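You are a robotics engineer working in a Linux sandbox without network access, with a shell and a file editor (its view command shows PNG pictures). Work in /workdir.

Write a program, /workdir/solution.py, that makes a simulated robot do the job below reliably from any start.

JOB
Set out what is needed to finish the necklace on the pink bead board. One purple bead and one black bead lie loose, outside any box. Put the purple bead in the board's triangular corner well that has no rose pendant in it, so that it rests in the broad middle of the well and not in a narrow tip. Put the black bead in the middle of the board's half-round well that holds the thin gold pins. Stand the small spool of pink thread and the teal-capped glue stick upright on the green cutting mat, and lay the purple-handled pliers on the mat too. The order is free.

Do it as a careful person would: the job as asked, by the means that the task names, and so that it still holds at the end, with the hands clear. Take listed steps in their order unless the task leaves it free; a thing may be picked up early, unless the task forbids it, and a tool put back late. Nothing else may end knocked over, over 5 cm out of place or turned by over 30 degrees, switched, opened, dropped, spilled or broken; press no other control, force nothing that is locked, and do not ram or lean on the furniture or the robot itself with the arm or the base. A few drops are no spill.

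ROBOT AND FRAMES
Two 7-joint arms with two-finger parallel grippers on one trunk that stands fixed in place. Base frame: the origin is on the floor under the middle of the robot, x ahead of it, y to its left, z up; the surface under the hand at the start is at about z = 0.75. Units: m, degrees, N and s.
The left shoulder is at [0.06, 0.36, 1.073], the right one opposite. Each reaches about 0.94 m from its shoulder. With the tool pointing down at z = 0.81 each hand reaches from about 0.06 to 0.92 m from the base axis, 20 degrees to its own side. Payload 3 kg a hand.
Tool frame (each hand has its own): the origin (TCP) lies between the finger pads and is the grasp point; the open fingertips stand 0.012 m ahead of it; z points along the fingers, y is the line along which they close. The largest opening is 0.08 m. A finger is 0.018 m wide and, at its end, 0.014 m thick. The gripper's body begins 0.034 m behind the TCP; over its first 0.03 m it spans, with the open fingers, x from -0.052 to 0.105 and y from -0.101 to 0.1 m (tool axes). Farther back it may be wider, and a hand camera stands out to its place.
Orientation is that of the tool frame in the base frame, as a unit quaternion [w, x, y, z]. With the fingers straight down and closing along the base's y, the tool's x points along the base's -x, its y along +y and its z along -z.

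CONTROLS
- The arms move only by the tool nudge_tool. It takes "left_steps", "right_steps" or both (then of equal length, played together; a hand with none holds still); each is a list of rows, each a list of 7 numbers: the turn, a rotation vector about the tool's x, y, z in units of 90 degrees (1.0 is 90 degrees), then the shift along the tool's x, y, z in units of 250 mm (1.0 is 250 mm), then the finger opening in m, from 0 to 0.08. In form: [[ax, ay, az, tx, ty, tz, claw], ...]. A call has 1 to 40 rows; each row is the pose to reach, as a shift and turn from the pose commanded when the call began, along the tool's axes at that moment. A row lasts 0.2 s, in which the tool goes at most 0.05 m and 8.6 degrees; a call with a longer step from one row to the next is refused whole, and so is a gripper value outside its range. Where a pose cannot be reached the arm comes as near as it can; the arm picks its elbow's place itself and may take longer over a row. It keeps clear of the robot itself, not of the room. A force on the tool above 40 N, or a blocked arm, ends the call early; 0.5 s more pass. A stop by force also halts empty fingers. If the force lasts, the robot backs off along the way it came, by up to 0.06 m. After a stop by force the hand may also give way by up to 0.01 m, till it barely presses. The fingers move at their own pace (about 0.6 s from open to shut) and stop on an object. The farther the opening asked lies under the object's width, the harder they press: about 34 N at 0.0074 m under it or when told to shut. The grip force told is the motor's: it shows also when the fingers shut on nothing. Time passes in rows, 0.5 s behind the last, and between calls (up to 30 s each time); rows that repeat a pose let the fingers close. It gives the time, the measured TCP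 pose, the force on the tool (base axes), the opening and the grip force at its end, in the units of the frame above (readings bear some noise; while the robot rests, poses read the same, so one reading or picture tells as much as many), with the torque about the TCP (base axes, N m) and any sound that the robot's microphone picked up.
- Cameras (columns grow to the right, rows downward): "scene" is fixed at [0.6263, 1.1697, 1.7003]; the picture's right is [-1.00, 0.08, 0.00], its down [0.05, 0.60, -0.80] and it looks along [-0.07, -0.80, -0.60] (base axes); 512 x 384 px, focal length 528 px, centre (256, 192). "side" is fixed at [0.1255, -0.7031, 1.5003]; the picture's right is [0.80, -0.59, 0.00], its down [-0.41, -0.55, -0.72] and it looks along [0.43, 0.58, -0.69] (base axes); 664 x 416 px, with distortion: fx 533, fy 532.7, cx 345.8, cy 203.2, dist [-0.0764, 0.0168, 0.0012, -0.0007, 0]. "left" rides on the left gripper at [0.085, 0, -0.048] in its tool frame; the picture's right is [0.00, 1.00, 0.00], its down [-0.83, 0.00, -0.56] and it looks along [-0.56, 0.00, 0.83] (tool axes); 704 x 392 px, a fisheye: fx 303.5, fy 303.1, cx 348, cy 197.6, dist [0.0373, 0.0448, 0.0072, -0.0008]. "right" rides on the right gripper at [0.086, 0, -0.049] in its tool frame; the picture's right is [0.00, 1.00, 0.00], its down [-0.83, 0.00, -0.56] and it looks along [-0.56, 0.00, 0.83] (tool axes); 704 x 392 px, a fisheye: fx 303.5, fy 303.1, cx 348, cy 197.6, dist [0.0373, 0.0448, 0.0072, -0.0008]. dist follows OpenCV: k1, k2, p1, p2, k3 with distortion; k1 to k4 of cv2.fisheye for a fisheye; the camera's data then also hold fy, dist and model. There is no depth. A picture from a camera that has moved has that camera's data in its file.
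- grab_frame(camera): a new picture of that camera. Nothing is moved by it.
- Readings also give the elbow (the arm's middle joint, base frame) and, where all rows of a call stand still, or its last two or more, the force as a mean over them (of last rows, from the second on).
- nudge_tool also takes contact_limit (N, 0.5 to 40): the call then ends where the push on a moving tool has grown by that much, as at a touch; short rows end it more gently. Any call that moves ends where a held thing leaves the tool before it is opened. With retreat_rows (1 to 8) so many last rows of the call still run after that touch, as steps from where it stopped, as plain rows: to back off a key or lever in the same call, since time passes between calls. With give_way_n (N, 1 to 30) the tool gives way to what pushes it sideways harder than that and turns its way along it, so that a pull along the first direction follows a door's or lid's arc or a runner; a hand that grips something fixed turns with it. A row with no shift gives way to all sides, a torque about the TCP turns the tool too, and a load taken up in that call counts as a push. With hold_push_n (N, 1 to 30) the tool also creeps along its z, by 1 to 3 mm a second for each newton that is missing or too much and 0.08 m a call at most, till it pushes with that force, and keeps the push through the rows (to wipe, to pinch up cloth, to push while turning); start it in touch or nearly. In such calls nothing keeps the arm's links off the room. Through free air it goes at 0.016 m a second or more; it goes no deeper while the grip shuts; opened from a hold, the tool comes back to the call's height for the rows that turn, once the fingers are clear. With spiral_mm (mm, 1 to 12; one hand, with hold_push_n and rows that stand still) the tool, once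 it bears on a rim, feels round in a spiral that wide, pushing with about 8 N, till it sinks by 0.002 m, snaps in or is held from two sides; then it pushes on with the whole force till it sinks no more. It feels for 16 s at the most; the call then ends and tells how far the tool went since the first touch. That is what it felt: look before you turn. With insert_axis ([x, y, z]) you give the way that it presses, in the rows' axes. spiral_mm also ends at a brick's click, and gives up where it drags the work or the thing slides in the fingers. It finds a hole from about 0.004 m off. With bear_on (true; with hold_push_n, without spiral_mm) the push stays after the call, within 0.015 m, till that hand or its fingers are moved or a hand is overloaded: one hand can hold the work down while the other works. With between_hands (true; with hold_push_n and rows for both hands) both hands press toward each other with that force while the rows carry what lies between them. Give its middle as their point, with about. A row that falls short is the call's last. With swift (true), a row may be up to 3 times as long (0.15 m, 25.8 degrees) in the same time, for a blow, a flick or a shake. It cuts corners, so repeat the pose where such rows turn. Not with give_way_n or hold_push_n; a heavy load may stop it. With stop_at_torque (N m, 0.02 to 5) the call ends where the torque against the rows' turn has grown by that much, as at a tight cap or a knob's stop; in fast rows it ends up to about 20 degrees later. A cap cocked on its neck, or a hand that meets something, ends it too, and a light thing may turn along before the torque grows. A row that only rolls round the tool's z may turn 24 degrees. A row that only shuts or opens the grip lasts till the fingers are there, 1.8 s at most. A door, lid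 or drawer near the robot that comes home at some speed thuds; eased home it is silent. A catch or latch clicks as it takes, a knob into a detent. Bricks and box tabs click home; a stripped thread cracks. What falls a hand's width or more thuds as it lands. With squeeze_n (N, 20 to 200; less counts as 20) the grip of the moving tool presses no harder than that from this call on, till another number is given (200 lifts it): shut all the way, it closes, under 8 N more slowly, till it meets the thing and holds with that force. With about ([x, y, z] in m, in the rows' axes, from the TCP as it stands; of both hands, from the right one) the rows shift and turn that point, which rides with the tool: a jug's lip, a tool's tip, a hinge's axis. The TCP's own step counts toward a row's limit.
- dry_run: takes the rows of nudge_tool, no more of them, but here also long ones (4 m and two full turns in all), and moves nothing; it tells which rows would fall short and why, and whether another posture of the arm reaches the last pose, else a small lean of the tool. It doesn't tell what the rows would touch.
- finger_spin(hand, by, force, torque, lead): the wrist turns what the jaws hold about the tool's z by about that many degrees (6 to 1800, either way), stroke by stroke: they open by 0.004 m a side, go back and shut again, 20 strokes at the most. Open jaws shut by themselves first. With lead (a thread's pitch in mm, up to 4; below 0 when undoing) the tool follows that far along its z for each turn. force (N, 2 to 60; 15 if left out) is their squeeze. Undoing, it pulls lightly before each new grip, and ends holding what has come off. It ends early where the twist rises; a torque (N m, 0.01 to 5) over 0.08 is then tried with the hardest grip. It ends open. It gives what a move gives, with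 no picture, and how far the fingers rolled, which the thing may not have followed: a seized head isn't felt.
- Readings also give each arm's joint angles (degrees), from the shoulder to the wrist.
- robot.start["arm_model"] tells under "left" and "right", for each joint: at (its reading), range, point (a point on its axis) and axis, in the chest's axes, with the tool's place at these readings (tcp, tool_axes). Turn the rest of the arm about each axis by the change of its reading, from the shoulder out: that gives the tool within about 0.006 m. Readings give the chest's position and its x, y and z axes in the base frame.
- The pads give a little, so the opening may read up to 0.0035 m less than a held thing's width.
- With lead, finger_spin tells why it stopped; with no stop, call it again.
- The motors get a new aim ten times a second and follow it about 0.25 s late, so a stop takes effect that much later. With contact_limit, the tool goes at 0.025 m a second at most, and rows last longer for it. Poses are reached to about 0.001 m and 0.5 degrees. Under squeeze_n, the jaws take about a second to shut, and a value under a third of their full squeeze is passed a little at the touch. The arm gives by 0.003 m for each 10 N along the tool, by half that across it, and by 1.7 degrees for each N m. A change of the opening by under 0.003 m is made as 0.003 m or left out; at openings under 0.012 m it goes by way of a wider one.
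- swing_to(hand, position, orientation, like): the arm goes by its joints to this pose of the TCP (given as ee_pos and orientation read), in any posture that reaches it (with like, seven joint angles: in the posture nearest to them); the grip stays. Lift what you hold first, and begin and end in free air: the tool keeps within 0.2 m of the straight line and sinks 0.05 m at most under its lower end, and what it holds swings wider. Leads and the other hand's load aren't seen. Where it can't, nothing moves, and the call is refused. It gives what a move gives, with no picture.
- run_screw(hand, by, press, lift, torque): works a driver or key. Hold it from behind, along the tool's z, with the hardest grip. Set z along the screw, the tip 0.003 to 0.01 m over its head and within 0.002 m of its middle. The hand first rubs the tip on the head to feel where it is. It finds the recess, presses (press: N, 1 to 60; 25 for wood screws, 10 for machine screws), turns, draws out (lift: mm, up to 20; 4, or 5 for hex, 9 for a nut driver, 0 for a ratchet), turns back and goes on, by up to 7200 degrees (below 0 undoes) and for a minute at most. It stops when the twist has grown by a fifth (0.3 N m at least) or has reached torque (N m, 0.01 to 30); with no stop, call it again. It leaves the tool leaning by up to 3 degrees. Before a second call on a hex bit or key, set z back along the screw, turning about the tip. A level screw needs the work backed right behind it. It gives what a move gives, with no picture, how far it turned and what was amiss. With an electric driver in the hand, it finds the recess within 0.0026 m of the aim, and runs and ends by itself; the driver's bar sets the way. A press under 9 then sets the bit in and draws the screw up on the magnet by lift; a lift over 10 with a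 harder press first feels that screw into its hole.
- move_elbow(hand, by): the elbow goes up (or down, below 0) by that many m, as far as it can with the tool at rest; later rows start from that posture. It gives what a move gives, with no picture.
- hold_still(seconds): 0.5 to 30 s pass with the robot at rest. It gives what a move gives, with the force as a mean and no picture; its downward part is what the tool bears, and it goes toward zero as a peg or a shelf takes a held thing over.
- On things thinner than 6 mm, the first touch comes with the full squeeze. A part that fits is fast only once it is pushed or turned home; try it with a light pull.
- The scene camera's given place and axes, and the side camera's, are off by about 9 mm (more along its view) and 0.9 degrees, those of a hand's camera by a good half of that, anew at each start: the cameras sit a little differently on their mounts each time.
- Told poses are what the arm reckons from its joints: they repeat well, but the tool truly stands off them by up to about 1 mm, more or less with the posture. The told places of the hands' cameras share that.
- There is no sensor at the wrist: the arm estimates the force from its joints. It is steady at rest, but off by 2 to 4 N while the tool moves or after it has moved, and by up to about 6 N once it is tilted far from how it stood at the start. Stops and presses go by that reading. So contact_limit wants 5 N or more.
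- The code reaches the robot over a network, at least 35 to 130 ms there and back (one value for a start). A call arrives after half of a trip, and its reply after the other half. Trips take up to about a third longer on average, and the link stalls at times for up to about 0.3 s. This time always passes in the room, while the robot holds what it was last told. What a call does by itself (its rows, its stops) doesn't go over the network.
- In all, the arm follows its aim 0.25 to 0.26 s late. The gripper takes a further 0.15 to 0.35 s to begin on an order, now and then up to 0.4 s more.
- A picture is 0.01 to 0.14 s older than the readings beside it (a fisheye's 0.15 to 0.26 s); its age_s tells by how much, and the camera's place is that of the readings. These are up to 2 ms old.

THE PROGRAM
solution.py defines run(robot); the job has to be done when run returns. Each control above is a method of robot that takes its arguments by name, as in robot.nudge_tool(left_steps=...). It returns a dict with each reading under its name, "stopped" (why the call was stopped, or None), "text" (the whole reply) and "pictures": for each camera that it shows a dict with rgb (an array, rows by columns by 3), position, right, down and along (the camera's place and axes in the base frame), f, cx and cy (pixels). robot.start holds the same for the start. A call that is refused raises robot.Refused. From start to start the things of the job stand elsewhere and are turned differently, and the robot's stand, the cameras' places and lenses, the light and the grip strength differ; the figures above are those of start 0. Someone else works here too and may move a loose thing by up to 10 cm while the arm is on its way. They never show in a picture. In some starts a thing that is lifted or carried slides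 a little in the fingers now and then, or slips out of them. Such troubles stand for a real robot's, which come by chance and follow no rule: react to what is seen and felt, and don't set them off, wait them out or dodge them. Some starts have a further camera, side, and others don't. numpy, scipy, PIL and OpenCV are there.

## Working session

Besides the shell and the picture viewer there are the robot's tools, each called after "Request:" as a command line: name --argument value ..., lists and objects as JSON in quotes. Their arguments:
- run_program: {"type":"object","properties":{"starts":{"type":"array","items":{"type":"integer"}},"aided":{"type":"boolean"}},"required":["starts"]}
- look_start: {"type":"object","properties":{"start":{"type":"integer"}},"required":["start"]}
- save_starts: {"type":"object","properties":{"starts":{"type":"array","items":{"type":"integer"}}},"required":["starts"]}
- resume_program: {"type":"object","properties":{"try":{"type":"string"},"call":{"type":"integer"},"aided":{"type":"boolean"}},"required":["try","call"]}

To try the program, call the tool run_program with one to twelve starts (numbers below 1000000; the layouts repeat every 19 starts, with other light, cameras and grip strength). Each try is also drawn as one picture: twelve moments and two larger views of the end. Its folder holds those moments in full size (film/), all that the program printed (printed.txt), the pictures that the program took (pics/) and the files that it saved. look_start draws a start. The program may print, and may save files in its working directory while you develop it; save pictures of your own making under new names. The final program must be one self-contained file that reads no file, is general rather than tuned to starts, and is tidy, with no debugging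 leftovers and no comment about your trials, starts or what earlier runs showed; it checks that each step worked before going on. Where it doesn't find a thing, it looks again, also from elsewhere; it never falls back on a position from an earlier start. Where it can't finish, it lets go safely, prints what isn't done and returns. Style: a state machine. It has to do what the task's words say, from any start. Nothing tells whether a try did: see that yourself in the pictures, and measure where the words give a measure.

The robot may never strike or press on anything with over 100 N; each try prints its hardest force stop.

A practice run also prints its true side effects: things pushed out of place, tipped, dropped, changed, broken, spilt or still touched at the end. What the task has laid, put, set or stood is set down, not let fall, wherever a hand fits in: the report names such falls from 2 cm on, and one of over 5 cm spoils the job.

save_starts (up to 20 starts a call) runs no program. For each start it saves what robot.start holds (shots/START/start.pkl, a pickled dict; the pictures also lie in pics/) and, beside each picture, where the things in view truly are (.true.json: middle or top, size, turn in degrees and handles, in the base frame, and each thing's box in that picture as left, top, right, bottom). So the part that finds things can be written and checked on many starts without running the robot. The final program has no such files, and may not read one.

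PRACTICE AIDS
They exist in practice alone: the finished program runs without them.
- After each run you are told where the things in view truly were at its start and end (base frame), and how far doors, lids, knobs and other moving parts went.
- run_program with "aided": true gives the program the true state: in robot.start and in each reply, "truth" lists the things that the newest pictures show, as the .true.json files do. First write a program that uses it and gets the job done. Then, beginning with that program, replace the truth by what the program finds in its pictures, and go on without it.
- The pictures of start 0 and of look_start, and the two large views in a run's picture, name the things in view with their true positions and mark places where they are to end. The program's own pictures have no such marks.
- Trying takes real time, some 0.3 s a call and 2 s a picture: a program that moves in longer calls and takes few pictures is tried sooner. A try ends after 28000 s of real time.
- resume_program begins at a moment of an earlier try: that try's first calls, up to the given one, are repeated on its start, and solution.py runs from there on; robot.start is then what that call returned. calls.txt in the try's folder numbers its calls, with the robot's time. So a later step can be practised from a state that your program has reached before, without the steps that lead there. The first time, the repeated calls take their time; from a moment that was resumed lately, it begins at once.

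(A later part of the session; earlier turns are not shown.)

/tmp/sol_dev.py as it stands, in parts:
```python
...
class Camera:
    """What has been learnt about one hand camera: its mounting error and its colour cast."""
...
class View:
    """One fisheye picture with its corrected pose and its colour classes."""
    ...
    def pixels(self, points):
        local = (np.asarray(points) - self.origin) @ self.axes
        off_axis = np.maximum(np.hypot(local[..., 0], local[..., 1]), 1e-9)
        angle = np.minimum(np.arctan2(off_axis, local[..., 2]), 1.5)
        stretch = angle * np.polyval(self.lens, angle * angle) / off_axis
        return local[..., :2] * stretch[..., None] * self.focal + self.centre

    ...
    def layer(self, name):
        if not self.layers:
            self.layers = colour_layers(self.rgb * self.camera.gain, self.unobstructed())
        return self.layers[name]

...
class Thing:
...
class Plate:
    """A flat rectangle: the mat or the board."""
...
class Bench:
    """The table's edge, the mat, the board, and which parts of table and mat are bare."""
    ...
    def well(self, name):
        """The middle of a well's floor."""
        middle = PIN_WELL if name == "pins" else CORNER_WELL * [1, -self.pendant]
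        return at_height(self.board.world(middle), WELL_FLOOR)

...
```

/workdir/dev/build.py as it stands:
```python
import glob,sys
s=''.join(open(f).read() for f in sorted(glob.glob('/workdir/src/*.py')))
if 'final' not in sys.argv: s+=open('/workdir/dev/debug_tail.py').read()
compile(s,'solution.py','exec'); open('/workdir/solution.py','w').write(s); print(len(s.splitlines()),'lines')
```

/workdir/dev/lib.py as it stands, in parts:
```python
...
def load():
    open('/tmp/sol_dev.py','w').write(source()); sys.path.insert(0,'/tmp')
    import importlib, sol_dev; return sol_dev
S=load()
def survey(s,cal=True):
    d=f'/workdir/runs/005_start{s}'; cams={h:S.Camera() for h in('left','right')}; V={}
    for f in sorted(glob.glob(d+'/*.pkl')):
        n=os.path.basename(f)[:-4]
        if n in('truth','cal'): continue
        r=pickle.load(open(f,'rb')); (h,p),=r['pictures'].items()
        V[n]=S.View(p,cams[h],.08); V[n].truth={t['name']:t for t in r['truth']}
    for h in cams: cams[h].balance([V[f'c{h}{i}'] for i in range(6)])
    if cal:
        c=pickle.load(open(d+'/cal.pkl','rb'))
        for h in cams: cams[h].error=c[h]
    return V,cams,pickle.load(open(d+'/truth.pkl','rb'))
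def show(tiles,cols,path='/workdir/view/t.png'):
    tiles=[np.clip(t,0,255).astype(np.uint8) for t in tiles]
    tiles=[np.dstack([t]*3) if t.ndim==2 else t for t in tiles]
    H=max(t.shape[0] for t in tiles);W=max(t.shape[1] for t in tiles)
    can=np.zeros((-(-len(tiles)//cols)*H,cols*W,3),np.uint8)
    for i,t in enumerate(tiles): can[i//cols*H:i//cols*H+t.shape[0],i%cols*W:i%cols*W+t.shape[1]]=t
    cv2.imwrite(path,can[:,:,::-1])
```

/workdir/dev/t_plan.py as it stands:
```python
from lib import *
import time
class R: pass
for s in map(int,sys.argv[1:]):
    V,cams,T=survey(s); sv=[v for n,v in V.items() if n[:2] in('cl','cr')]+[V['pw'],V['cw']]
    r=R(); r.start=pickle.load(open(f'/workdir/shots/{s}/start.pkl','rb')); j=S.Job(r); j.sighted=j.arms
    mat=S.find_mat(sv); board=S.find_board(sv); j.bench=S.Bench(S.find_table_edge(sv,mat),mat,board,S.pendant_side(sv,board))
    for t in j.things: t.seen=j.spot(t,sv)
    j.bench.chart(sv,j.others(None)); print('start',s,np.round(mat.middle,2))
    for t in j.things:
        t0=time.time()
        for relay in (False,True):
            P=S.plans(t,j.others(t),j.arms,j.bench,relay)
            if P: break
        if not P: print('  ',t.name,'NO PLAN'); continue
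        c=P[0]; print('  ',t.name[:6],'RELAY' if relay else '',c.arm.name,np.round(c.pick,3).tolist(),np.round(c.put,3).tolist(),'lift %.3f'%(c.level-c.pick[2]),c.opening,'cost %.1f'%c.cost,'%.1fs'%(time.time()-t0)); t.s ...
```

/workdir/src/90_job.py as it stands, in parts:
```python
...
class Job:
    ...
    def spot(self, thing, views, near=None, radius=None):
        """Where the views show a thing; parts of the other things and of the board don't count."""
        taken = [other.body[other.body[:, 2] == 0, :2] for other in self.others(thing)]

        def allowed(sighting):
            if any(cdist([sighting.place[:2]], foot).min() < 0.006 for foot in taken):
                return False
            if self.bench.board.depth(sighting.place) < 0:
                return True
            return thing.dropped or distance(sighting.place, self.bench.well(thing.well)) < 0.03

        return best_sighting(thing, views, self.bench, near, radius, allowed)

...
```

```bash
cd /workdir && sed -i 's/taken = \[other.body\[other.body\[:, 2\] == 0, :2\] for other in self.others(thing)\]/taken = [other.body[:, :2] for other in self.others(thing)]/' src/90_job.py && wc -l src/* && cd dev && python t_plan.py 1 2 3 4 9
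```

```text
   25 src/10_head.py
   72 src/20_geom.py
   43 src/25_colour.py
  172 src/30_cam.py
  125 src/40_forms.py
  131 src/50_find.py
  203 src/60_bench.py
  168 src/70_arm.py
  154 src/80_plan.py
  309 src/90_job.py
 1402 total
start 1 [0.8 0.1]
   glue s  left [0.512, 0.297, 0.818, 0.0, 0.0] [0.63, 0.32, 0.821, 0.0, 0.0] lift 0.017 0.06 cost 3.9 0.3s
   pliers  left [0.376, -0.239, 0.764, -56.5, 0.0] [0.661, -0.097, 0.768, -60.0, 0.0] lift 0.017 0.072 cost 8.1 0.3s
   spool   right [0.448, 0.067, 0.776, 45.0, 0.0] [0.62, 0.12, 0.779, 45.0, 0.0] lift 0.017 0.056 cost 7.4 0.4s
   purple  right [0.471, 0.158, 0.763, 45.0, 0.0] [0.694, 0.007, 0.779, 45.0, 0.0] lift 0.030 0.022 cost 9.1 0.3s
   black   left [0.401, -0.04, 0.763, -45.0, 0.0] [0.763, 0.092, 0.77, 0.0, 0.0] lift 0.034 0.022 cost 7.4 0.3s
start 2 [0.77 0.05]
   glue s  left [0.459, 0.249, 0.818, -15.0, 0.0] [0.58, 0.23, 0.821, -15.0, 0.0] lift 0.017 0.06 cost 3.8 0.4s
   pliers  right [0.399, -0.313, 0.764, -75.333, 0.0] [0.653, -0.171, 0.768, 30.0, 0.0] lift 0.017 0.072 cost 8.0 0.3s
   spool   right [0.415, -0.006, 0.776, 45.0, 0.0] [0.57, 0.08, 0.779, 45.0, 0.0] lift 0.017 0.056 cost 6.2 0.4s
   purple  right [0.372, -0.001, 0.763, 45.0, 0.0] [0.643, -0.044, 0.779, 30.0, 0.0] lift 0.030 0.022 cost 9.1 0.3s
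   black   left [0.447, -0.071, 0.763, -45.0, 0.0] [0.712, 0.041, 0.77, 0.0, 0.0] lift 0.034 0.022 cost 7.1 0.3s
start 3 [0.8  0.05]
   glue s  left [0.51, 0.248, 0.818, -15.0, 0.0] [0.63, 0.27, 0.821, -15.0, 0.0] lift 0.017 0.06 cost 3.8 0.4s
   pliers  right [0.707, -0.35, 0.764, 80.64, 0.0] [0.727, -0.15, 0.768, 15.0, 0.0] lift 0.054 0.072 cost 13.0 0.2s
   spool   right [0.567, 0.056, 0.776, 45.0, 0.0] [0.62, 0.08, 0.779, 45.0, 0.0] lift 0.017 0.056 cost 6.8 0.4s
   purple  right [0.525, -0.153, 0.763, 30.0, 0.0] [0.694, -0.044, 0.779, 30.0, 0.0] lift 0.030 0.022 cost 8.8 0.3s
   black   right [0.632, -0.285, 0.763, -90.0, 0.0] [0.76, 0.042, 0.772, 0.0, 14.0] lift 0.036 0.022 cost 11.5 0.2s
start 4 [0.82 0.1 ]
   glue s  left [0.56, 0.301, 0.818, 0.0, 0.0] [0.68, 0.33, 0.821, 0.0, 0.0] lift 0.017 0.06 cost 3.8 0.3s
   pliers  right [0.665, -0.298, 0.764, 23.5, 0.0] [0.723, -0.113, 0.768, -45.0, 0.0] lift 0.017 0.072 cost 8.6 0.2s
   spool   left [0.626, 0.079, 0.776, -15.0, 0.0] [0.67, 0.17, 0.779, -15.0, 0.0] lift 0.017 0.056 cost 6.9 0.4s
   purple  right [0.444, -0.184, 0.763, 30.0, 0.0] [0.743, 0.006, 0.781, 30.0, 7.0] lift 0.034 0.022 cost 10.4 0.3s
   black   left [0.49, -0.036, 0.763, -30.0, 0.0] [0.811, 0.092, 0.772, 0.0, 14.0] lift 0.035 0.022 cost 8.9 0.3s
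start 9 [0.82 0.05]
   glue s  left [0.562, 0.248, 0.818, -15.0, 0.0] [0.7, 0.32, 0.821, -15.0, 0.0] lift 0.017 0.06 cost 4.2 0.4s
   pliers  right [0.687, -0.378, 0.764, 164.0, 0.0] [0.753, -0.171, 0.768, 30.0, 0.0] lift 0.017 0.072 cost 9.9 0.2s
   spool   left [0.515, 0.205, 0.776, -30.0, 0.0] [0.68, 0.19, 0.779, -45.0, 0.0] lift 0.017 0.056 cost 5.3 0.4s
   purple  right [0.613, -0.113, 0.763, 15.0, 0.0] [0.744, -0.042, 0.779, 30.0, 0.0] lift 0.030 0.022 cost 9.5 0.3s
   black   left [0.438, -0.111, 0.763, -45.0, 0.0] [0.811, 0.043, 0.772, 0.0, 14.0] lift 0.035 0.022 cost 10.5 0.2s
```

```bash
cd /workdir/dev && python build.py
```

```text
1456 lines
```

Request:
run_program --starts '[0,1,2,14]' --aided true

```text
start 0: the program ran to its end; ended at 344 s after 211 calls; force stops 0; side effects: none; picture: runs/006_start0/film.png
truly, at the start (base frame, m): 8 mm purple pearl bead middle [0.353, -0.181, 0.754], turned -4.0 degrees; bead board corner well top [0.644, -0.042, 0.755], turned -90.0 degrees; bead board pin well top [0.713, 0.042, 0.755], turned -90.0 degrees; thread spool middle [0.296, 0.18, 0.771], turned 97.0 degrees; cutting mat middle [0.768, 0.05, 0.751], turned -90.0 degrees; glue stick middle [0.46, 0.25, 0.79], turned -90.0 degrees; pliers middle [0.37, -0.068, 0.758], turned 119.0 degrees; glue stick cap middle [0.46, 0.25, 0.831], turned -90.0 degrees; bead organiser lid middle [0.81, -0.217, 0.777], turned to -0.0 degrees (shut 0.0, open 110.0); 10 mm pink pearl bead middle [0.792, -0.188, 0.759], turned -43.0 degrees; bead organiser box middle [0.81, -0.218, 0.764], turned -89.0 degrees; beading line spool middle [0.721, 0.266, 0.773], turned -90.0 degrees; rose pendant middle [0.63, 0.115, 0.769], turned -90.0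 degrees; ruler middle [0.7, -0.48, 0.751], turned 2.0 degrees; 4 mm silver ring lid middle [0.769, 0.223, 0.767], turned to -0.0 degrees (shut 0.0, open 105.0); 4 mm gold ring lid middle [0.769, 0.191, 0.767], turned to -0.0 degrees (shut 0.0, open 105.0)
truly, at the end (base frame, m): bead board corner well top [0.644, -0.042, 0.755], turned -90.0 degrees; bead board pin well top [0.713, 0.042, 0.755], turned -90.0 degrees; thread spool middle [0.6, 0.198, 0.775], turned 97.0 degrees; cutting mat middle [0.768, 0.05, 0.751], turned -90.0 degrees; glue stick middle [0.46, 0.25, 0.79], turned -90.0 degrees; pliers middle [0.619, -0.146, 0.761], turned 121.0 degrees; glue stick cap middle [0.46, 0.25, 0.831], turned -90.0 degrees; teaspoon middle [0.64, -0.55, 0.757], turned -5.0 degrees; microfibre cloth middle [0.658, 0.583, 0.753], its own corners [[0.553, 0.681, 0.754], [0.558, 0.484, 0.753], [0.756, 0.488, 0.753], [0.752, 0.685, 0.754]], 100% lying open; kitchen scale tare button middle [0.609, -0.796, 0.769], slid to -0.0 (shut 0.0, open 0.002); gift box middle [0.64, 0.75, 0.764], turned -84.0 degrees; ruler middle [0.7, -0.48, 0.751], turned 2.0 degrees
truly, parts that move: bead organiser lid turns from 0 (shut) to 110 (open) degrees: -0 at the start, -0 to -0 on the way, -0 at the end; 4 mm silver ring lid turns from 0 (shut) to 105 (open) degrees: -0 at the start, -0 to -0 on the way, -0 at the end; 4 mm gold ring lid turns from 0 (shut) to 105 (open) degrees: -0 at the start, -0 to -0 on the way, -0 at the end; 5 mm gold ring lid turns from 0 (shut) to 105 (open) degrees: -0 at the start, -0 to -0 on the way, -0 at the end; kitchen scale tare button slides from 0 (shut) to 2 (open) mm: -0 at the start, -0 to -0 on the way, -0 at the end; 6 mm gold ring lid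 turns from 0 (shut) to 105 (open) degrees: -0 at the start, -0 to -0 on the way, -0 at the end; 7 mm gold ring lid turns from 0 (shut) to 105 (open) degrees: -0 at the start, -0 to -0 on the way, -0 at the end; 5 mm silver ring lid turns from 0 (shut) to 105 (open) degrees: -0 at the start, -0 to -0 on the way, -0 at the end
tries [9, 1, 2, 1, 9] calls 211 pictures 70 clock 344.0
Not done: the glue stick is not in its place.
Not done: the black bead is not in its place.

start 1: the program ran to its end; ended at 342 s after 251 calls; force stops 0; side effects: none; picture: runs/006_start1/film.png
truly, at the start (base frame, m): 8 mm purple pearl bead middle [0.47, 0.159, 0.754], turned -85.0 degrees; bead board corner well top [0.694, 0.008, 0.755], turned -90.0 degrees; 8 mm black pearl bead middle [0.4, -0.039, 0.754], turned -33.0 degrees; bead board pin well top [0.763, 0.092, 0.755], turned -90.0 degrees; thread spool middle [0.448, 0.066, 0.771], turned 145.0 degrees; cutting mat middle [0.818, 0.1, 0.751], turned -90.0 degrees; glue stick middle [0.51, 0.3, 0.79], turned -90.0 degrees; pliers middle [0.383, -0.237, 0.758], turned 124.0 degrees; glue stick cap middle [0.51, 0.3, 0.831], turned -90.0 degrees; rose pendant middle [0.68, 0.165, 0.769], turned -90.0 degrees; beading line spool middle [0.771, 0.316, 0.773], turned -90.0 degrees; 4 mm gold ring lid middle [0.819, 0.241, 0.767], turned to -0.0 degrees (shut 0.0, open 105.0); bead design board middle [0.816, 0.093, 0.759], turned -90.0 degrees; 5 mm gold ring lid middle [0.84, 0.24, 0.767], turned to -0.0 degrees (shut 0.0, open 105.0); 5 mm silver ring lid middle [0.84, 0.274, 0.767], turned to -0.0 degrees (shut 0.0, open 105.0); bead organiser lid middle [0.86, -0.167, 0.777], turned to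 -0.0 degrees (shut 0.0, open 110.0)
truly, at the end (base frame, m): 8 mm purple pearl bead middle [0.693, 0.007, 0.759], turned -85.0 degrees; bead board corner well top [0.694, 0.008, 0.755], turned -90.0 degrees; 8 mm black pearl bead middle [0.763, 0.089, 0.759], turned 85.0 degrees; bead board pin well top [0.763, 0.092, 0.755], turned -90.0 degrees; thread spool middle [0.619, 0.119, 0.774], turned 145.0 degrees; cutting mat middle [0.818, 0.1, 0.751], turned -90.0 degrees; glue stick middle [0.51, 0.3, 0.79], turned -90.0 degrees; pliers middle [0.704, -0.129, 0.761], turned 30.0 degrees; glue stick cap middle [0.51, 0.3, 0.831], turned -90.0 degrees; kitchen scale tare button middle [0.659, -0.746, 0.769], slid to -0.0 (shut 0.0, open 0.002); teaspoon middle [0.69, -0.5, 0.757], turned -5.0 degrees; microfibre cloth middle [0.708, 0.633, 0.753], its own corners [[0.603, 0.731, 0.754], [0.608, 0.534, 0.753], [0.806, 0.538, 0.753], [0.802, 0.735, 0.754]], 100% lying open
truly, parts that move: 4 mm gold ring lid turns from 0 (shut) to 105 (open) degrees: -0 at the start, -0 to -0 on the way, -0 at the end; 5 mm gold ring lid turns from 0 (shut) to 105 (open) degrees: -0 at the start, -0 to -0 on the way, -0 at the end; 5 mm silver ring lid turns from 0 (shut) to 105 (open) degrees: -0 at the start, -0 to -0 on the way, -0 at the end; bead organiser lid turns from 0 (shut) to 110 (open) degrees: -0 at the start, -0 to -0 on the way, -0 at the end; kitchen scale tare button slides from 0 (shut) to 2 (open) mm: -0 at the start, -0 to -0 on the way, -0 at the end; 4 mm silver ring lid turns from 0 (shut) to 105 (open) degrees: -0 at the start, -0 to -0 on the way, -0 at the end; 6 mm gold ring lid turns from 0 (shut) to 105 (open) degrees: -0 at the start, -0 to -0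 on the way, -0 at the end; 6 mm silver ring lid turns from 0 (shut) to 105 (open) degrees: -0 at the start, -0 to -0 on the way, -0 at the end
tries [9, 1, 1, 1, 1] calls 251 pictures 73 clock 342.4
Not done: the glue stick is not in its place.

start 2: the program ran to its end; ended at 483 s after 346 calls; force stops 0; side effects: glue stick tipped; picture: runs/006_start2/film.png
truly, at the start (base frame, m): 8 mm purple pearl bead middle [0.374, -0.001, 0.754], turned -60.0 degrees; bead board corner well top [0.644, -0.042, 0.755], turned -90.0 degrees; 8 mm black pearl bead middle [0.449, -0.071, 0.754], turned -33.0 degrees; bead board pin well top [0.713, 0.042, 0.755], turned -90.0 degrees; thread spool middle [0.418, -0.006, 0.771], turned -89.0 degrees; cutting mat middle [0.768, 0.05, 0.751], turned -90.0 degrees; glue stick middle [0.46, 0.25, 0.79], turned -90.0 degrees; pliers middle [0.39, -0.309, 0.758], turned -76.0 degrees; glue stick cap middle [0.46, 0.25, 0.831], turned -90.0 degrees; rose pendant middle [0.63, 0.115, 0.769], turned -90.0 degrees; beading line spool middle [0.721, 0.266, 0.773], turned -90.0 degrees; 4 mm silver ring lid middle [0.769, 0.223, 0.767], turned to -0.0 degrees (shut 0.0, open 105.0); 4 mm gold ring lid middle [0.769, 0.191, 0.767], turned to -0.0 degrees (shut 0.0, open 105.0); 5 mm silver ring lid middle [0.79, 0.224, 0.767], turned to -0.0 degrees (shut 0.0, open 105.0); 5 mm gold ring lid middle [0.79, 0.19, 0.767], turned to -0.0 degrees (shut 0.0, open 105.0); bead organiser lid middle [0.81, -0.217, 0.777], turned to -0.0 degrees (shut 0.0, open 110.0)
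truly, at the end (base frame, m): 8 mm purple pearl bead middle [0.644, -0.042, 0.759], turned -75.0 degrees; bead board corner well top [0.644, -0.042, 0.755], turned -90.0 degrees; 8 mm black pearl bead middle [0.714, 0.04, 0.759], turned -52.0 degrees; bead board pin well top [0.713, 0.042, 0.755], turned -90.0 degrees; thread spool middle [0.571, 0.081, 0.774], turned -90.0 degrees; cutting mat middle [0.768, 0.05, 0.751], turned -90.0 degrees; glue stick middle [0.585, 0.234, 0.766], turned -105.0 degrees; pliers middle [0.65, -0.18, 0.761], turned 29.0 degrees; teaspoon middle [0.64, -0.55, 0.757], turned -5.0 degrees; microfibre cloth middle [0.658, 0.583, 0.753], its own corners [[0.553, 0.681, 0.754], [0.558, 0.484, 0.753], [0.756, 0.488, 0.753], [0.752, 0.685, 0.754]], 100% lying open; kitchen scale tare button middle [0.609, -0.796, 0.769], slid to -0.0 (shut 0.0, open 0.002); gift box middle [0.64, 0.75, 0.764], turned -84.0 degrees; ruler middle [0.7, -0.48, 0.751], turned 2.0 degrees
truly, parts that move: 4 mm silver ring lid turns from 0 (shut) to 105 (open) degrees: -0 at the start, -0 to -0 on the way, -0 at the end; 4 mm gold ring lid turns from 0 (shut) to 105 (open) degrees: -0 at the start, -0 to -0 on the way, -0 at the end; 5 mm silver ring lid turns from 0 (shut) to 105 (open) degrees: -0 at the start, -0 to -0 on the way, -0 at the end; 5 mm gold ring lid turns from 0 (shut) to 105 (open) degrees: -0 at the start, -0 to -0 on the way, -0 at the end; bead organiser lid turns from 0 (shut) to 110 (open) degrees: -0 at the start, -0 to -0 on the way, -0 at the end; kitchen scale tare button slides from 0 (shut) to 2 (open) mm: -0 at the start, -0 to -0 on the way, -0 at the end; 6 mm gold ring lid turns from 0 (shut) to 105 (open) degrees: -0 at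 the start, -0 to -0 on the way, -0 at the end; 6 mm silver ring lid turns from 0 (shut) to 105 (open) degrees: -0 at the start, -0 to -0 on the way, -0 at the end
tries [9, 1, 1, 1, 9] calls 346 pictures 110 clock 483.0
Not done: the glue stick is not in its place.
Not done: the black bead is not in its place.

start 14: the program ran to its end; ended at 729 s after 486 calls; force stops 0; side effects: none; picture: runs/006_start14/film.png
truly, at the start (base frame, m): 8 mm purple pearl bead middle [0.544, -0.285, 0.754], turned 105.0 degrees; bead board corner well top [0.744, -0.092, 0.755], turned -90.0 degrees; 8 mm black pearl bead middle [0.456, -0.183, 0.754], turned 88.0 degrees; bead board pin well top [0.813, -0.008, 0.755], turned -90.0 degrees; thread spool middle [0.52, -0.025, 0.771], turned 7.0 degrees; cutting mat middle [0.868, 0.0, 0.751], turned -90.0 degrees; glue stick middle [0.56, 0.2, 0.79], turned -90.0 degrees; pliers middle [0.425, -0.342, 0.758], turned -89.0 degrees; glue stick cap middle [0.56, 0.2, 0.831], turned -90.0 degrees; rose pendant middle [0.73, 0.065, 0.769], turned -90.0 degrees; beading line spool middle [0.821, 0.216, 0.773], turned -90.0 degrees; 4 mm silver ring lid middle [0.869, 0.173, 0.767], turned to -0.0 degrees (shut 0.0, open 105.0); 4 mm gold ring lid middle [0.869, 0.141, 0.767], turned to -0.0 degrees (shut 0.0, open 105.0); 5 mm silver ring lid middle [0.89, 0.174, 0.767], turned to -0.0 degrees (shut 0.0, open 105.0); 5 mm gold ring lid middle [0.89, 0.14, 0.767], turned to -0.0 degrees (shut 0.0, open 105.0); 6 mm silver ring lid middle [0.909, 0.174, 0.767], turned to -0.0 degrees (shut 0.0, open 105.0)
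truly, at the end (base frame, m): 8 mm purple pearl bead middle [0.741, -0.093, 0.759], turned 120.0 degrees; bead board corner well top [0.744, -0.092, 0.755], turned -90.0 degrees; bead board pin well top [0.813, -0.008, 0.755], turned -90.0 degrees; thread spool middle [0.67, 0.031, 0.774], turned 6.0 degrees; cutting mat middle [0.868, 0.0, 0.751], turned -90.0 degrees; glue stick middle [0.56, 0.2, 0.79], turned -90.0 degrees; pliers middle [0.754, -0.229, 0.761], turned 30.0 degrees; glue stick cap middle [0.56, 0.2, 0.831], turned -90.0 degrees
truly, parts that move: 4 mm silver ring lid turns from 0 (shut) to 105 (open) degrees: -0 at the start, -0 to -0 on the way, -0 at the end; 4 mm gold ring lid turns from 0 (shut) to 105 (open) degrees: -0 at the start, -0 to -0 on the way, -0 at the end; 5 mm silver ring lid turns from 0 (shut) to 105 (open) degrees: -0 at the start, -0 to -0 on the way, -0 at the end; 5 mm gold ring lid turns from 0 (shut) to 105 (open) degrees: -0 at the start, -0 to -0 on the way, -0 at the end; 6 mm silver ring lid turns from 0 (shut) to 105 (open) degrees: -0 at the start, -0 to -0 on the way, -0 at the end; bead organiser lid turns from 0 (shut) to 110 (open) degrees: -0 at the start, -0 to -0 on the way, -0 at the end; 6 mm gold ring lid turns from 0 (shut) to 105 (open) degrees: -0 at the start, -0 to -0 on the way, -0 at the end; 7 mm gold ring lid turns from 0 (shut) to 105 (open) degrees: -0 at the start, -0 to -0 on the way, -0 at the end
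tries [9, 1, 1, 1, 9] calls 486 pictures 183 clock 728.6
Not done: the glue stick is not in its place.
Not done: the black bead is not in its place.
```

```bash
cd /workdir/runs && ls 006_start0 | head -8; grep -v '^   #' 006_start0/log.txt | grep -v -e '->' | cut -c1-220 | head -70
```

```text
bench.pkl
calls.txt
film
film.png
log.txt
pics
printed.txt
solution.py
SURVEY 
CHART 
  spot glue stick 14 views: (0, [0.4595, 0.2491, 0.75], 0.0, 1.0) err [-0.5, -0.9]
  spot pliers 14 views: (0, [0.38, -0.1028, 0.75], 119.3, 0.94) err [-0.8, -0.8]
  spot spool of thread 14 views: (0, [0.2959, 0.1812, 0.75], 0.0, 0.91) err [-0.1, 1.2]
  spot purple bead 14 views: (0, [0.352, -0.1811, 0.75], 0.0, 1.0) err [-1.0, -0.1]
  spot black bead 14 views: (0, [0.6974, -0.2687, 0.75], 0.0, 1.0) err [-0.6, -1.7]
  bench 0.2715 [0.7664, 0.0496] [0.3106, 0.2241] [0.7659, 0.0432] 0.1 1 [[-0.0032, 0.0019, 0.0112, 0.0007, 0.0029, 0.0035], [-0.0003, -0.0033, -0.0132, -0.0061, -0.0024, -0.001]]
CHOOSE 
FIND glue stick
  spot glue stick 2 views: (0, [0.4588, 0.2513, 0.75], 0.0, 0.98) err [-1.2, 1.3]
PLAN glue stick
  plan left pick [0.4588, 0.2513, 0.818, -15.0, 0.0] put [0.58, 0.23, 0.821, -15.0, 0.0] level 0.835 open 0.06 goal [0.58, 0.23, 0.753] 0 cost 3.8
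APPROACH glue stick
  spot glue stick 1 views: (1, [0.4667, 0.2484, 0.75], -17.0, 0.7) err [6.7, -1.6]
CHOOSE glue stick
FIND glue stick
  spot glue stick 2 views: (0, [0.459, 0.2513, 0.75], 0.0, 0.98) err [-1.0, 1.3]
PLAN glue stick
  plan left pick [0.459, 0.2513, 0.818, -15.0, 0.0] put [0.58, 0.23, 0.821, -15.0, 0.0] level 0.835 open 0.06 goal [0.58, 0.23, 0.753] 0 cost 3.8
APPROACH glue stick
  spot glue stick 1 views: (1, [0.4667, 0.2483, 0.75], -17.2, 0.69) err [6.7, -1.7]
CHOOSE glue stick
FIND glue stick
  spot glue stick 2 views: (0, [0.4587, 0.2513, 0.75], 0.0, 0.98) err [-1.3, 1.3]
PLAN glue stick
  plan left pick [0.4587, 0.2513, 0.818, -15.0, 0.0] put [0.58, 0.23, 0.821, -15.0, 0.0] level 0.835 open 0.06 goal [0.58, 0.23, 0.753] 0 cost 3.8
APPROACH glue stick
  spot glue stick 1 views: (1, [0.4663, 0.2493, 0.75], -18.0, 0.7) err [6.3, -0.7]
CHOOSE glue stick
FIND pliers
  spot pliers 2 views: (0, [0.3805, -0.1011, 0.75], 119.0, 0.98) err [-0.3, 0.9]
PLAN pliers
  plan left pick [0.3621, -0.0679, 0.7645, -61.0, 0.0] put [0.611, -0.1471, 0.7675, -60.0, 0.0] level 0.7815 open 0.072 goal [0.63, -0.18, 0.753] 120 cost 8.1
APPROACH pliers
  spot pliers 1 views: (0, [0.3813, -0.1018, 0.75], 119.5, 0.92) err [0.5, 0.2]
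GRASP pliers
CARRY pliers
      truth pliers [0.37, -0.067, 0.774] yaw 119.0 tilt 1
      truth pliers [0.619, -0.146, 0.774] yaw 121.0 tilt 1
SET_DOWN pliers
      truth pliers [0.619, -0.146, 0.768] yaw 121.0 tilt 1
      truth pliers [0.619, -0.146, 0.761] yaw 121.0 tilt 1
CHECK pliers
  spot pliers 2 views: (0, [0.6314, -0.1813, 0.753], 121.2, 0.89) err [0.4, -1.7]
CHOOSE pliers
FIND spool of thread
  spot spool of thread 2 views: (0, [0.2943, 0.1805, 0.75], 0.0, 1.0) err [-1.7, 0.5]
PLAN spool of thread
   dry right hand would fall short: row 5, 6, 7, 8, 9, 10 (row 5: the arm would meet the other arm; short by 0.134 m and 13.0 degrees; another posture of the arm reaches the last pose)
   dry right hand would fall short: row 5, 6, 7, 8, 9, 10 (row 5: the arm would meet the other arm; short by 0.134 m and 11.0 degrees; another posture of the arm reaches the last pose)
   dry right hand would fall short: row 5, 6, 7, 8, 9, 10 (row 5: the arm would meet the other arm; short by 0.134 m and 13.0 degrees; another posture of the arm reaches the last pose)
   dry right hand would fall short: row 5, 6, 7, 8, 9, 10 (row 5: the arm would meet the other arm; short by 0.134 m and 11.0 degrees; another posture of the arm reaches the last pose)
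   dry right hand would fall short: row 5, 6, 7, 8, 9, 10 (row 5: the arm would meet the other arm; short by 0.134 m and 11.0 degrees; another posture of the arm reaches the last pose)
   dry right hand would fall short: row 5, 6, 7, 8, 9, 10 (row 5: the arm would meet the other arm; short by 0.134 m and 13.0 degrees; another posture of the arm reaches the last pose)
   dry right hand would fall short: row 5, 6, 7, 8, 9, 10 (row 5: the arm would meet the other arm; short by 0.134 m and 11.0 degrees; another posture of the arm reaches the last pose)
   dry right hand would fall short: row 5, 6, 7, 8, 9, 10 (row 5: the arm would meet the other arm; short by 0.134 m and 11.0 degrees; another posture of the arm reaches the last pose)
   dry right hand would fall short: row 5, 6, 7, 8, 9, 10 (row 5: the arm would meet the other arm; short by 0.134 m and 11.0 degrees; another posture of the arm reaches the last pose)
  plan left pick [0.2943, 0.1805, 0.776, -30.0, 0.0] put [0.6, 0.2, 0.779, -30.0, 0.0] level 0.856 open 0.056 goal [0.6, 0.2, 0.753] 0 cost 12.7
APPROACH spool of thread
  spot spool of thread 1 views: (0, [0.2952, 0.1812, 0.75], 0.0, 1.0) err [-0.8, 1.2]
GRASP spool of thread
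CARRY spool of thread
      truth thread spool [0.295, 0.179, 0.852] yaw 97.0 tilt 0
      truth thread spool [0.601, 0.199, 0.851] yaw 97.0 tilt 0
SET_DOWN spool of thread
      truth thread spool [0.602, 0.199, 0.782] yaw 97.0 tilt 0
      truth thread spool [0.602, 0.198, 0.775] yaw 97.0 tilt 0
CHECK spool of thread
  spot spool of thread 2 views: (0, [0.5992, 0.1997, 0.753], 0.0, 0.93) err [-0.8, 1.7]
```

```bash
cd /workdir/runs && grep -v '^   #' 006_start2/log.txt | grep -v -e '->' -e CHOOSE | cut -c1-200 | head -90
```

```text
SURVEY 
CHART 
  spot glue stick 14 views: (0, [0.4599, 0.2479, 0.75], 0.0, 0.99) err [-0.1, -2.1]
  spot pliers 14 views: (0, [0.3886, -0.2738, 0.75], -75.0, 0.94) err [0.3, -0.4]
  spot spool of thread 14 views: (0, [0.4185, -0.0071, 0.75], 0.0, 0.98) err [0.5, -1.1]
  spot purple bead 14 views: (0, [0.3744, -0.0028, 0.75], 0.0, 1.0) err [0.4, -1.8]
  spot black bead 14 views: (0, [0.4495, -0.0735, 0.75], 0.0, 1.0) err [0.5, -2.5]
  bench 0.2685 [0.7677, 0.0487] [0.3102, 0.2258] [0.7645, 0.041] 0.0 1 [[0.0009, -0.0012, -0.0144, 0.0039, 0.0097, 0.002], [0.0059, 0.0026, -0.0036, -0.0031, -0.0036, -0.0139]]
FIND glue stick
  spot glue stick 2 views: (0, [0.4572, 0.2506, 0.75], 0.0, 0.99) err [-2.8, 0.6]
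PLAN glue stick
  plan left pick [0.4572, 0.2506, 0.818, -15.0, 0.0] put [0.58, 0.23, 0.821, -15.0, 0.0] level 0.835 open 0.06 goal [0.58, 0.23, 0.753] 0 cost 3.8
APPROACH glue stick
  spot glue stick 1 views: (0, [0.4555, 0.2508, 0.75], 0.0, 0.71) err [-4.5, 0.8]
GRASP glue stick
CARRY glue stick
      truth glue stick [0.459, 0.25, 0.807] yaw -90.0 tilt 0
      truth glue stick [0.555, 0.236, 0.795] yaw -93.0 tilt 24
SET_DOWN glue stick
      truth glue stick [0.585, 0.234, 0.766] yaw -105.0 tilt 90
CHECK glue stick
  spot glue stick 2 views: (1, [0.5928, 0.2296, 0.753], -11.1, 0.81) err [7.8, -4.4]
FIND glue stick
  spot glue stick 2 views: (1, [0.5916, 0.2296, 0.753], -12.8, 0.84) err [6.6, -4.4]
PLAN glue stick
FIND pliers
  spot pliers 2 views: (0, [0.3897, -0.277, 0.75], -74.7, 0.96) err [1.3, -3.6]
PLAN pliers
  plan right pick [0.3997, -0.3136, 0.7645, -74.7143, 0.0] put [0.6529, -0.171, 0.7675, 30.0, 0.0] level 0.7815 open 0.072 goal [0.62, -0.19, 0.753] 30 cost 7.9
APPROACH pliers
  spot pliers 1 views: (0, [0.3897, -0.2757, 0.75], -75.5, 0.88) err [1.4, -2.3]
GRASP pliers
CARRY pliers
      truth pliers [0.39, -0.309, 0.775] yaw -75.0 tilt 1
      truth pliers [0.651, -0.18, 0.774] yaw 29.0 tilt 1
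SET_DOWN pliers
      truth pliers [0.65, -0.18, 0.767] yaw 29.0 tilt 1
      truth pliers [0.65, -0.18, 0.761] yaw 29.0 tilt 1
CHECK pliers
  spot pliers 2 views: (0, [0.6158, -0.1926, 0.753], 29.7, 0.91) err [-0.2, -1.7]
FIND spool of thread
  spot spool of thread 2 views: (0, [0.4179, -0.0081, 0.75], 0.0, 1.0) err [-0.1, -2.1]
PLAN spool of thread
  plan right pick [0.4179, -0.0081, 0.776, 45.0, 0.0] put [0.57, 0.08, 0.779, 45.0, 0.0] level 0.793 open 0.056 goal [0.57, 0.08, 0.753] 0 cost 6.2
APPROACH spool of thread
  spot spool of thread 1 views: (0, [0.4182, -0.0073, 0.75], 0.0, 0.86) err [0.2, -1.3]
GRASP spool of thread
CARRY spool of thread
      truth thread spool [0.418, -0.007, 0.788] yaw -90.0 tilt 0
      truth thread spool [0.57, 0.081, 0.788] yaw -90.0 tilt 0
SET_DOWN spool of thread
      truth thread spool [0.57, 0.081, 0.781] yaw -90.0 tilt 0
      truth thread spool [0.571, 0.081, 0.774] yaw -90.0 tilt 0
CHECK spool of thread
  spot spool of thread 2 views: (0, [0.5715, 0.0794, 0.753], 0.0, 1.0) err [0.5, -1.6]
FIND purple bead
  spot purple bead 2 views: (0, [0.375, -0.003, 0.75], 0.0, 1.0) err [1.0, -2.0]
PLAN purple bead
  plan right pick [0.375, -0.003, 0.763, 45.0, 0.0] put [0.6425, -0.044, 0.7795, 30.0, 0.0] level 0.793 open 0.022 goal [0.6425, -0.044, 0.755] 0.0 cost 9.0
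APPROACH purple bead
  spot purple bead 1 views: (0, [0.3753, -0.0021, 0.75], 0.0, 1.0) err [1.3, -1.1]
GRASP purple bead
CARRY purple bead
      truth 8 mm purple pearl bead [0.376, -0.002, 0.783] yaw -60.0 tilt 2
      truth 8 mm purple pearl bead [0.643, -0.043, 0.783] yaw -75.0 tilt 2
SET_DOWN purple bead
      truth 8 mm purple pearl bead [0.643, -0.043, 0.777] yaw -75.0 tilt 2
      truth 8 mm purple pearl bead [0.644, -0.042, 0.77] yaw -75.0 tilt 2
      truth 8 mm purple pearl bead [0.644, -0.042, 0.759] yaw -75.0 tilt 2
CHECK purple bead
  spot purple bead 2 views: (0, [0.6449, -0.0438, 0.755], 0.0, 1.0) err [0.9, -1.8]
FIND black bead
  spot black bead 2 views: (0, [0.4498, -0.0733, 0.75], 0.0, 1.0) err [0.8, -2.3]
PLAN black bead
   dry left hand would fall short: row 5, 6, 7, 8, 9, 10 (row 5: the arm would meet the other arm; short by 0.126 m and 8.0 degrees; another posture of the arm reaches the last pose)
   dry left hand would fall short: row 5, 6, 7, 8, 9, 10 (row 5: the arm would meet the other arm; short by 0.127 m and 12.0 degrees; another posture of the arm reaches the last pose)
  plan right pick [0.4498, -0.0733, 0.763, 30.0, 0.0] put [0.7124, 0.0398, 0.771, 0.0, 7.0] level 0.7974 open 0.022 goal [0.7135, 0.0398, 0.755] 0.0 cost 7.6
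APPROACH black bead
  spot black bead 1 views: (0, [0.4501, -0.0724, 0.75], 0.0, 1.0) err [1.1, -1.4]
GRASP black bead
      truth 8 mm black pearl bead [0.45, -0.073, 0.754] yaw -27.0 tilt 39
CARRY black bead
      truth 8 mm black pearl bead [0.45, -0.073, 0.788] yaw -27.0 tilt 39
      truth 8 mm black pearl bead [0.714, 0.04, 0.787] yaw -53.0 tilt 39
SET_DOWN black bead
      truth 8 mm black pearl bead [0.714, 0.041, 0.768] yaw -53.0 tilt 39
      truth 8 mm black pearl bead [0.714, 0.04, 0.761] yaw -53.0 tilt 39
      truth 8 mm black pearl bead [0.714, 0.04, 0.759] yaw -52.0 tilt 42
CHECK black bead
  spot black bead 2 views: None 
```

```bash
cd /workdir/runs && sed -n '/^APPROACH glue/,/^CHECK/p' 006_start2/log.txt | cut -c1-330 | head -30; head -40 006_start2/calls.txt | tail -8 | cut -c1-250; grep -n -A8 'PLAN black' 006_start0/log.txt | cut -c1-250 | head -14; grep -v '^   #' 006_start14/log.txt | grep -v -e '->' -e CHOOSE | sed -n '/FIND black/,$p' | cut -c1-200 | head -24
```

```text
APPROACH glue stick
   #36 t=72.2 l n=8 [0.457, 0.2506, 0.8993] w 0.08 F [-0.1, 0.5, 0.4]   
   #37 picture 17 left
  spot glue stick 1 views: (0, [0.4555, 0.2508, 0.75], 0.0, 0.71) err [-4.5, 0.8]
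  -> GRASP cpu 0.2
GRASP glue stick
   #38 t=74.4 l n=5 [0.4569, 0.2505, 0.8994] w 0.06 F [-0.1, 0.4, 0.5]   
   #39 t=77.9 l n=2 [0.4573, 0.2497, 0.8256] w 0.06 F [-0.6, 0.0, 0.1] guard  
   #40 t=79.4 l n=5 [0.4574, 0.2501, 0.8185] w 0.06 F [-1.7, 0.5, 0.0] guard  
   #41 t=82.6 l n=5 [0.4576, 0.2501, 0.8181] w 0.0244 F [-0.4, 1.0, -0.6]   
  -> CARRY cpu 0.0
CARRY glue stick
      truth glue stick [0.459, 0.25, 0.807] yaw -90.0 tilt 0
   #42 t=83.9 l n=4 [0.4565, 0.2506, 0.8343] w 0.0244 F [-0.6, -0.1, -0.3]   
      truth glue stick [0.555, 0.236, 0.795] yaw -93.0 tilt 24
   #43 t=86.1 l n=8 [0.58, 0.2299, 0.8349] w 0.0244 F [-1.1, -0.1, 0.8]   
  -> SET_DOWN cpu 0.0
SET_DOWN glue stick
   #44 t=87.1 l n=1 [0.5799, 0.2299, 0.8346] w 0.0244 F [-0.6, 0.2, -0.7] guard stopped in row 1 (left hand): the force on the tool changed by as much as was asked; the commanded pose now lies on the row's line, as far along as the tool got 
   #45 t=88.6 l n=5 [0.58, 0.2298, 0.8347] w 0.0244 F [-0.7, 0.2, -1.2]   
      truth glue stick [0.585, 0.234, 0.766] yaw -105.0 tilt 90
   #46 t=90.6 l n=5 [0.58, 0.2298, 0.8347] w 0.0604 F [-0.6, 0.2, -0.8]   
  -> CHECK cpu 0.0
CHECK glue stick
33 69.1 s nudge_tool
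34 69.2 s grab_frame
35 70.0 s dry_run
36 72.2 s nudge_tool
37 72.2 s grab_frame
38 74.4 s nudge_tool
39 77.9 s nudge_tool
40 79.4 s nudge_tool
250:PLAN black bead
251-  -> CHOOSE cpu 0.4
252-CHOOSE black bead
253-  -> FIND cpu 0.0
254-FIND glue stick
255-   #135 t=228.3 r n=14 [0.3514, -0.5509, 1.0002] w 0.0799 F [-0.9, 0.1, 0.4]   
256-   #136 t=231.2 l n=11 [0.4456, 0.2476, 0.97] w 0.0799 F [0.2, 0.3, 0.2]   
257-   #137 picture 41 left
258-   #138 t=234.3 l n=12 [0.4488, 0.2609, 0.9697] w 0.0799 F [-0.8, 0.8, 0.1]   
--
317:PLAN black bead
318-  -> CHOOSE cpu 0.4
319-CHOOSE black bead
320-  -> FIND cpu 0.0
FIND black bead
  spot black bead 2 views: (0, [0.4571, -0.1845, 0.75], 0.0, 1.0) err [1.1, -1.5]
PLAN black bead
  plan right pick [0.4571, -0.1845, 0.763, 15.0, 0.0] put [0.8118, -0.0105, 0.7718, 0.0, 14.0] level 0.8008 open 0.022 goal [0.814, -0.0105, 0.755] 0.0 cost 11.7
APPROACH black bead
  spot black bead 1 views: (0, [0.4574, -0.1842, 0.75], 0.0, 1.0) err [1.4, -1.2]
GRASP black bead
      truth 8 mm black pearl bead [0.456, -0.185, 0.754] yaw 87.0 tilt 22
CARRY black bead
      truth 8 mm black pearl bead [0.456, -0.184, 0.792] yaw 87.0 tilt 22
      truth 8 mm black pearl bead [0.813, -0.009, 0.792] yaw 78.0 tilt 26
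SET_DOWN black bead
      truth 8 mm black pearl bead [0.813, -0.009, 0.77] yaw 78.0 tilt 26
      truth 8 mm black pearl bead [0.813, -0.009, 0.763] yaw 78.0 tilt 26
      truth 8 mm black pearl bead [0.814, -0.013, 0.759] yaw 87.0 tilt 72
CHECK black bead
  spot black bead 2 views: None 
  spot black bead 16 views: (0, [0.8161, -0.3102, 0.753], 0.0, 0.63) err [2.1, -297.2]
  spot black bead 2 views: None 
  spot black bead 12 views: (0, [0.8142, -0.0139, 0.755], 0.0, 0.83) err [0.2, -0.9]
  spot black bead 2 views: (0, [0.8135, -0.0139, 0.755], 0.0, 0.8) err [-0.5, -0.9]
FIND glue stick
  spot glue stick 2 views: (0, [0.5587, 0.2001, 0.75], 0.0, 0.98) err [-1.3, 0.1]
PLAN glue stick
```

```bash
cd /workdir && cat >> dev/lib.py <<'E'
def replay(d):
    """bench and a view loader for a run folder"""
    d='/workdir/runs/'+d; B=pickle.load(open(d+'/bench.pkl','rb')); cams={}
    for h,(e,g) in B['cams'].items(): cams[h]=S.Camera(); cams[h].error=e; cams[h].gain=g
    b=S.Bench(B['edge'],S.Plate(*B['mat']),S.Plate(*B['board']),B['pendant']); b.bare=np.unpackbits(B['bare'])[:b.bare.size].reshape(b.bare.shape)>0
    def view(n):
        h,p,T,w=pickle.load(open(f'{d}/v{n:03d}.pkl','rb')); p['rgb']=cv2.imdecode(p['rgb'],1); v=S.View(p,cams[h],w); v.truth={t['name']:t for t in T or []}; return v
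    return b,view
def pics_of(d,state):
    """picture numbers for each visit of a state"""
    out=[];on=False
    for l in open(f'/workdir/runs/{d}/log.txt'):
        if l[0]!=' ':
            on=l.startswith(state)
            if on: out.append([])
        elif on and ' picture ' in l: out[-1].append(int(l.split()[2]))
    return out
def things():
    return {'g':S.Thing('g',(S.GLUE_UPRIGHT,S.GLUE_FALLEN)),'s':S.Thing('s',(S.SPOOL_UPRIGHT,S.SPOOL_FALLEN)),'p':S.Thing('p',(S.PLIERS,)),'pb':S.Thing('pb',(S.BEAD,),'purple','corner'),'bb':S.Thing('bb',(S.BEAD,),'black','pins')}
def crop(v,p,r=60,k=3,name='rgb'):
    c=v.pixels(np.array(p,float)); im=v.layer(name); im=im if name=='rgb' else im*255
    M=np.array([[k,0,k*(r-c[0])],[0,k,k*(r-c[1])]]); return cv2.warpAffine(im.astype(np.float32),M,(2*r*k,2*r*k),flags=cv2.INTER_CUBIC)
E
cat > /tmp/a.py <<'E'
import sys; sys.path.insert(0,'/workdir/dev')
from lib import *
tiles=[]
for d in ('006_start0','006_start2'):
    b,view=replay(d); tiles.append(view(pics_of(d,'APPROACH glue')[0][0]).layer('rgb'))
d='006_start2'; b,view=replay(d)
tiles.append(view(pics_of(d,'CHECK glue')[0][0]).layer('rgb'))
row=[]
for d in ('006_start2','006_start14','006_start1'):
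    b,view=replay(d)
    for n in pics_of(d,'CHECK black')[0][:2]: row.append(crop(view(n),b.well('pins'),39,3)[:196])
tiles.append(np.vstack([np.hstack(row[0::2]),np.hstack(row[1::2])]))
show(tiles,2)
E
python /tmp/a.py
```

```text
(no output)
```

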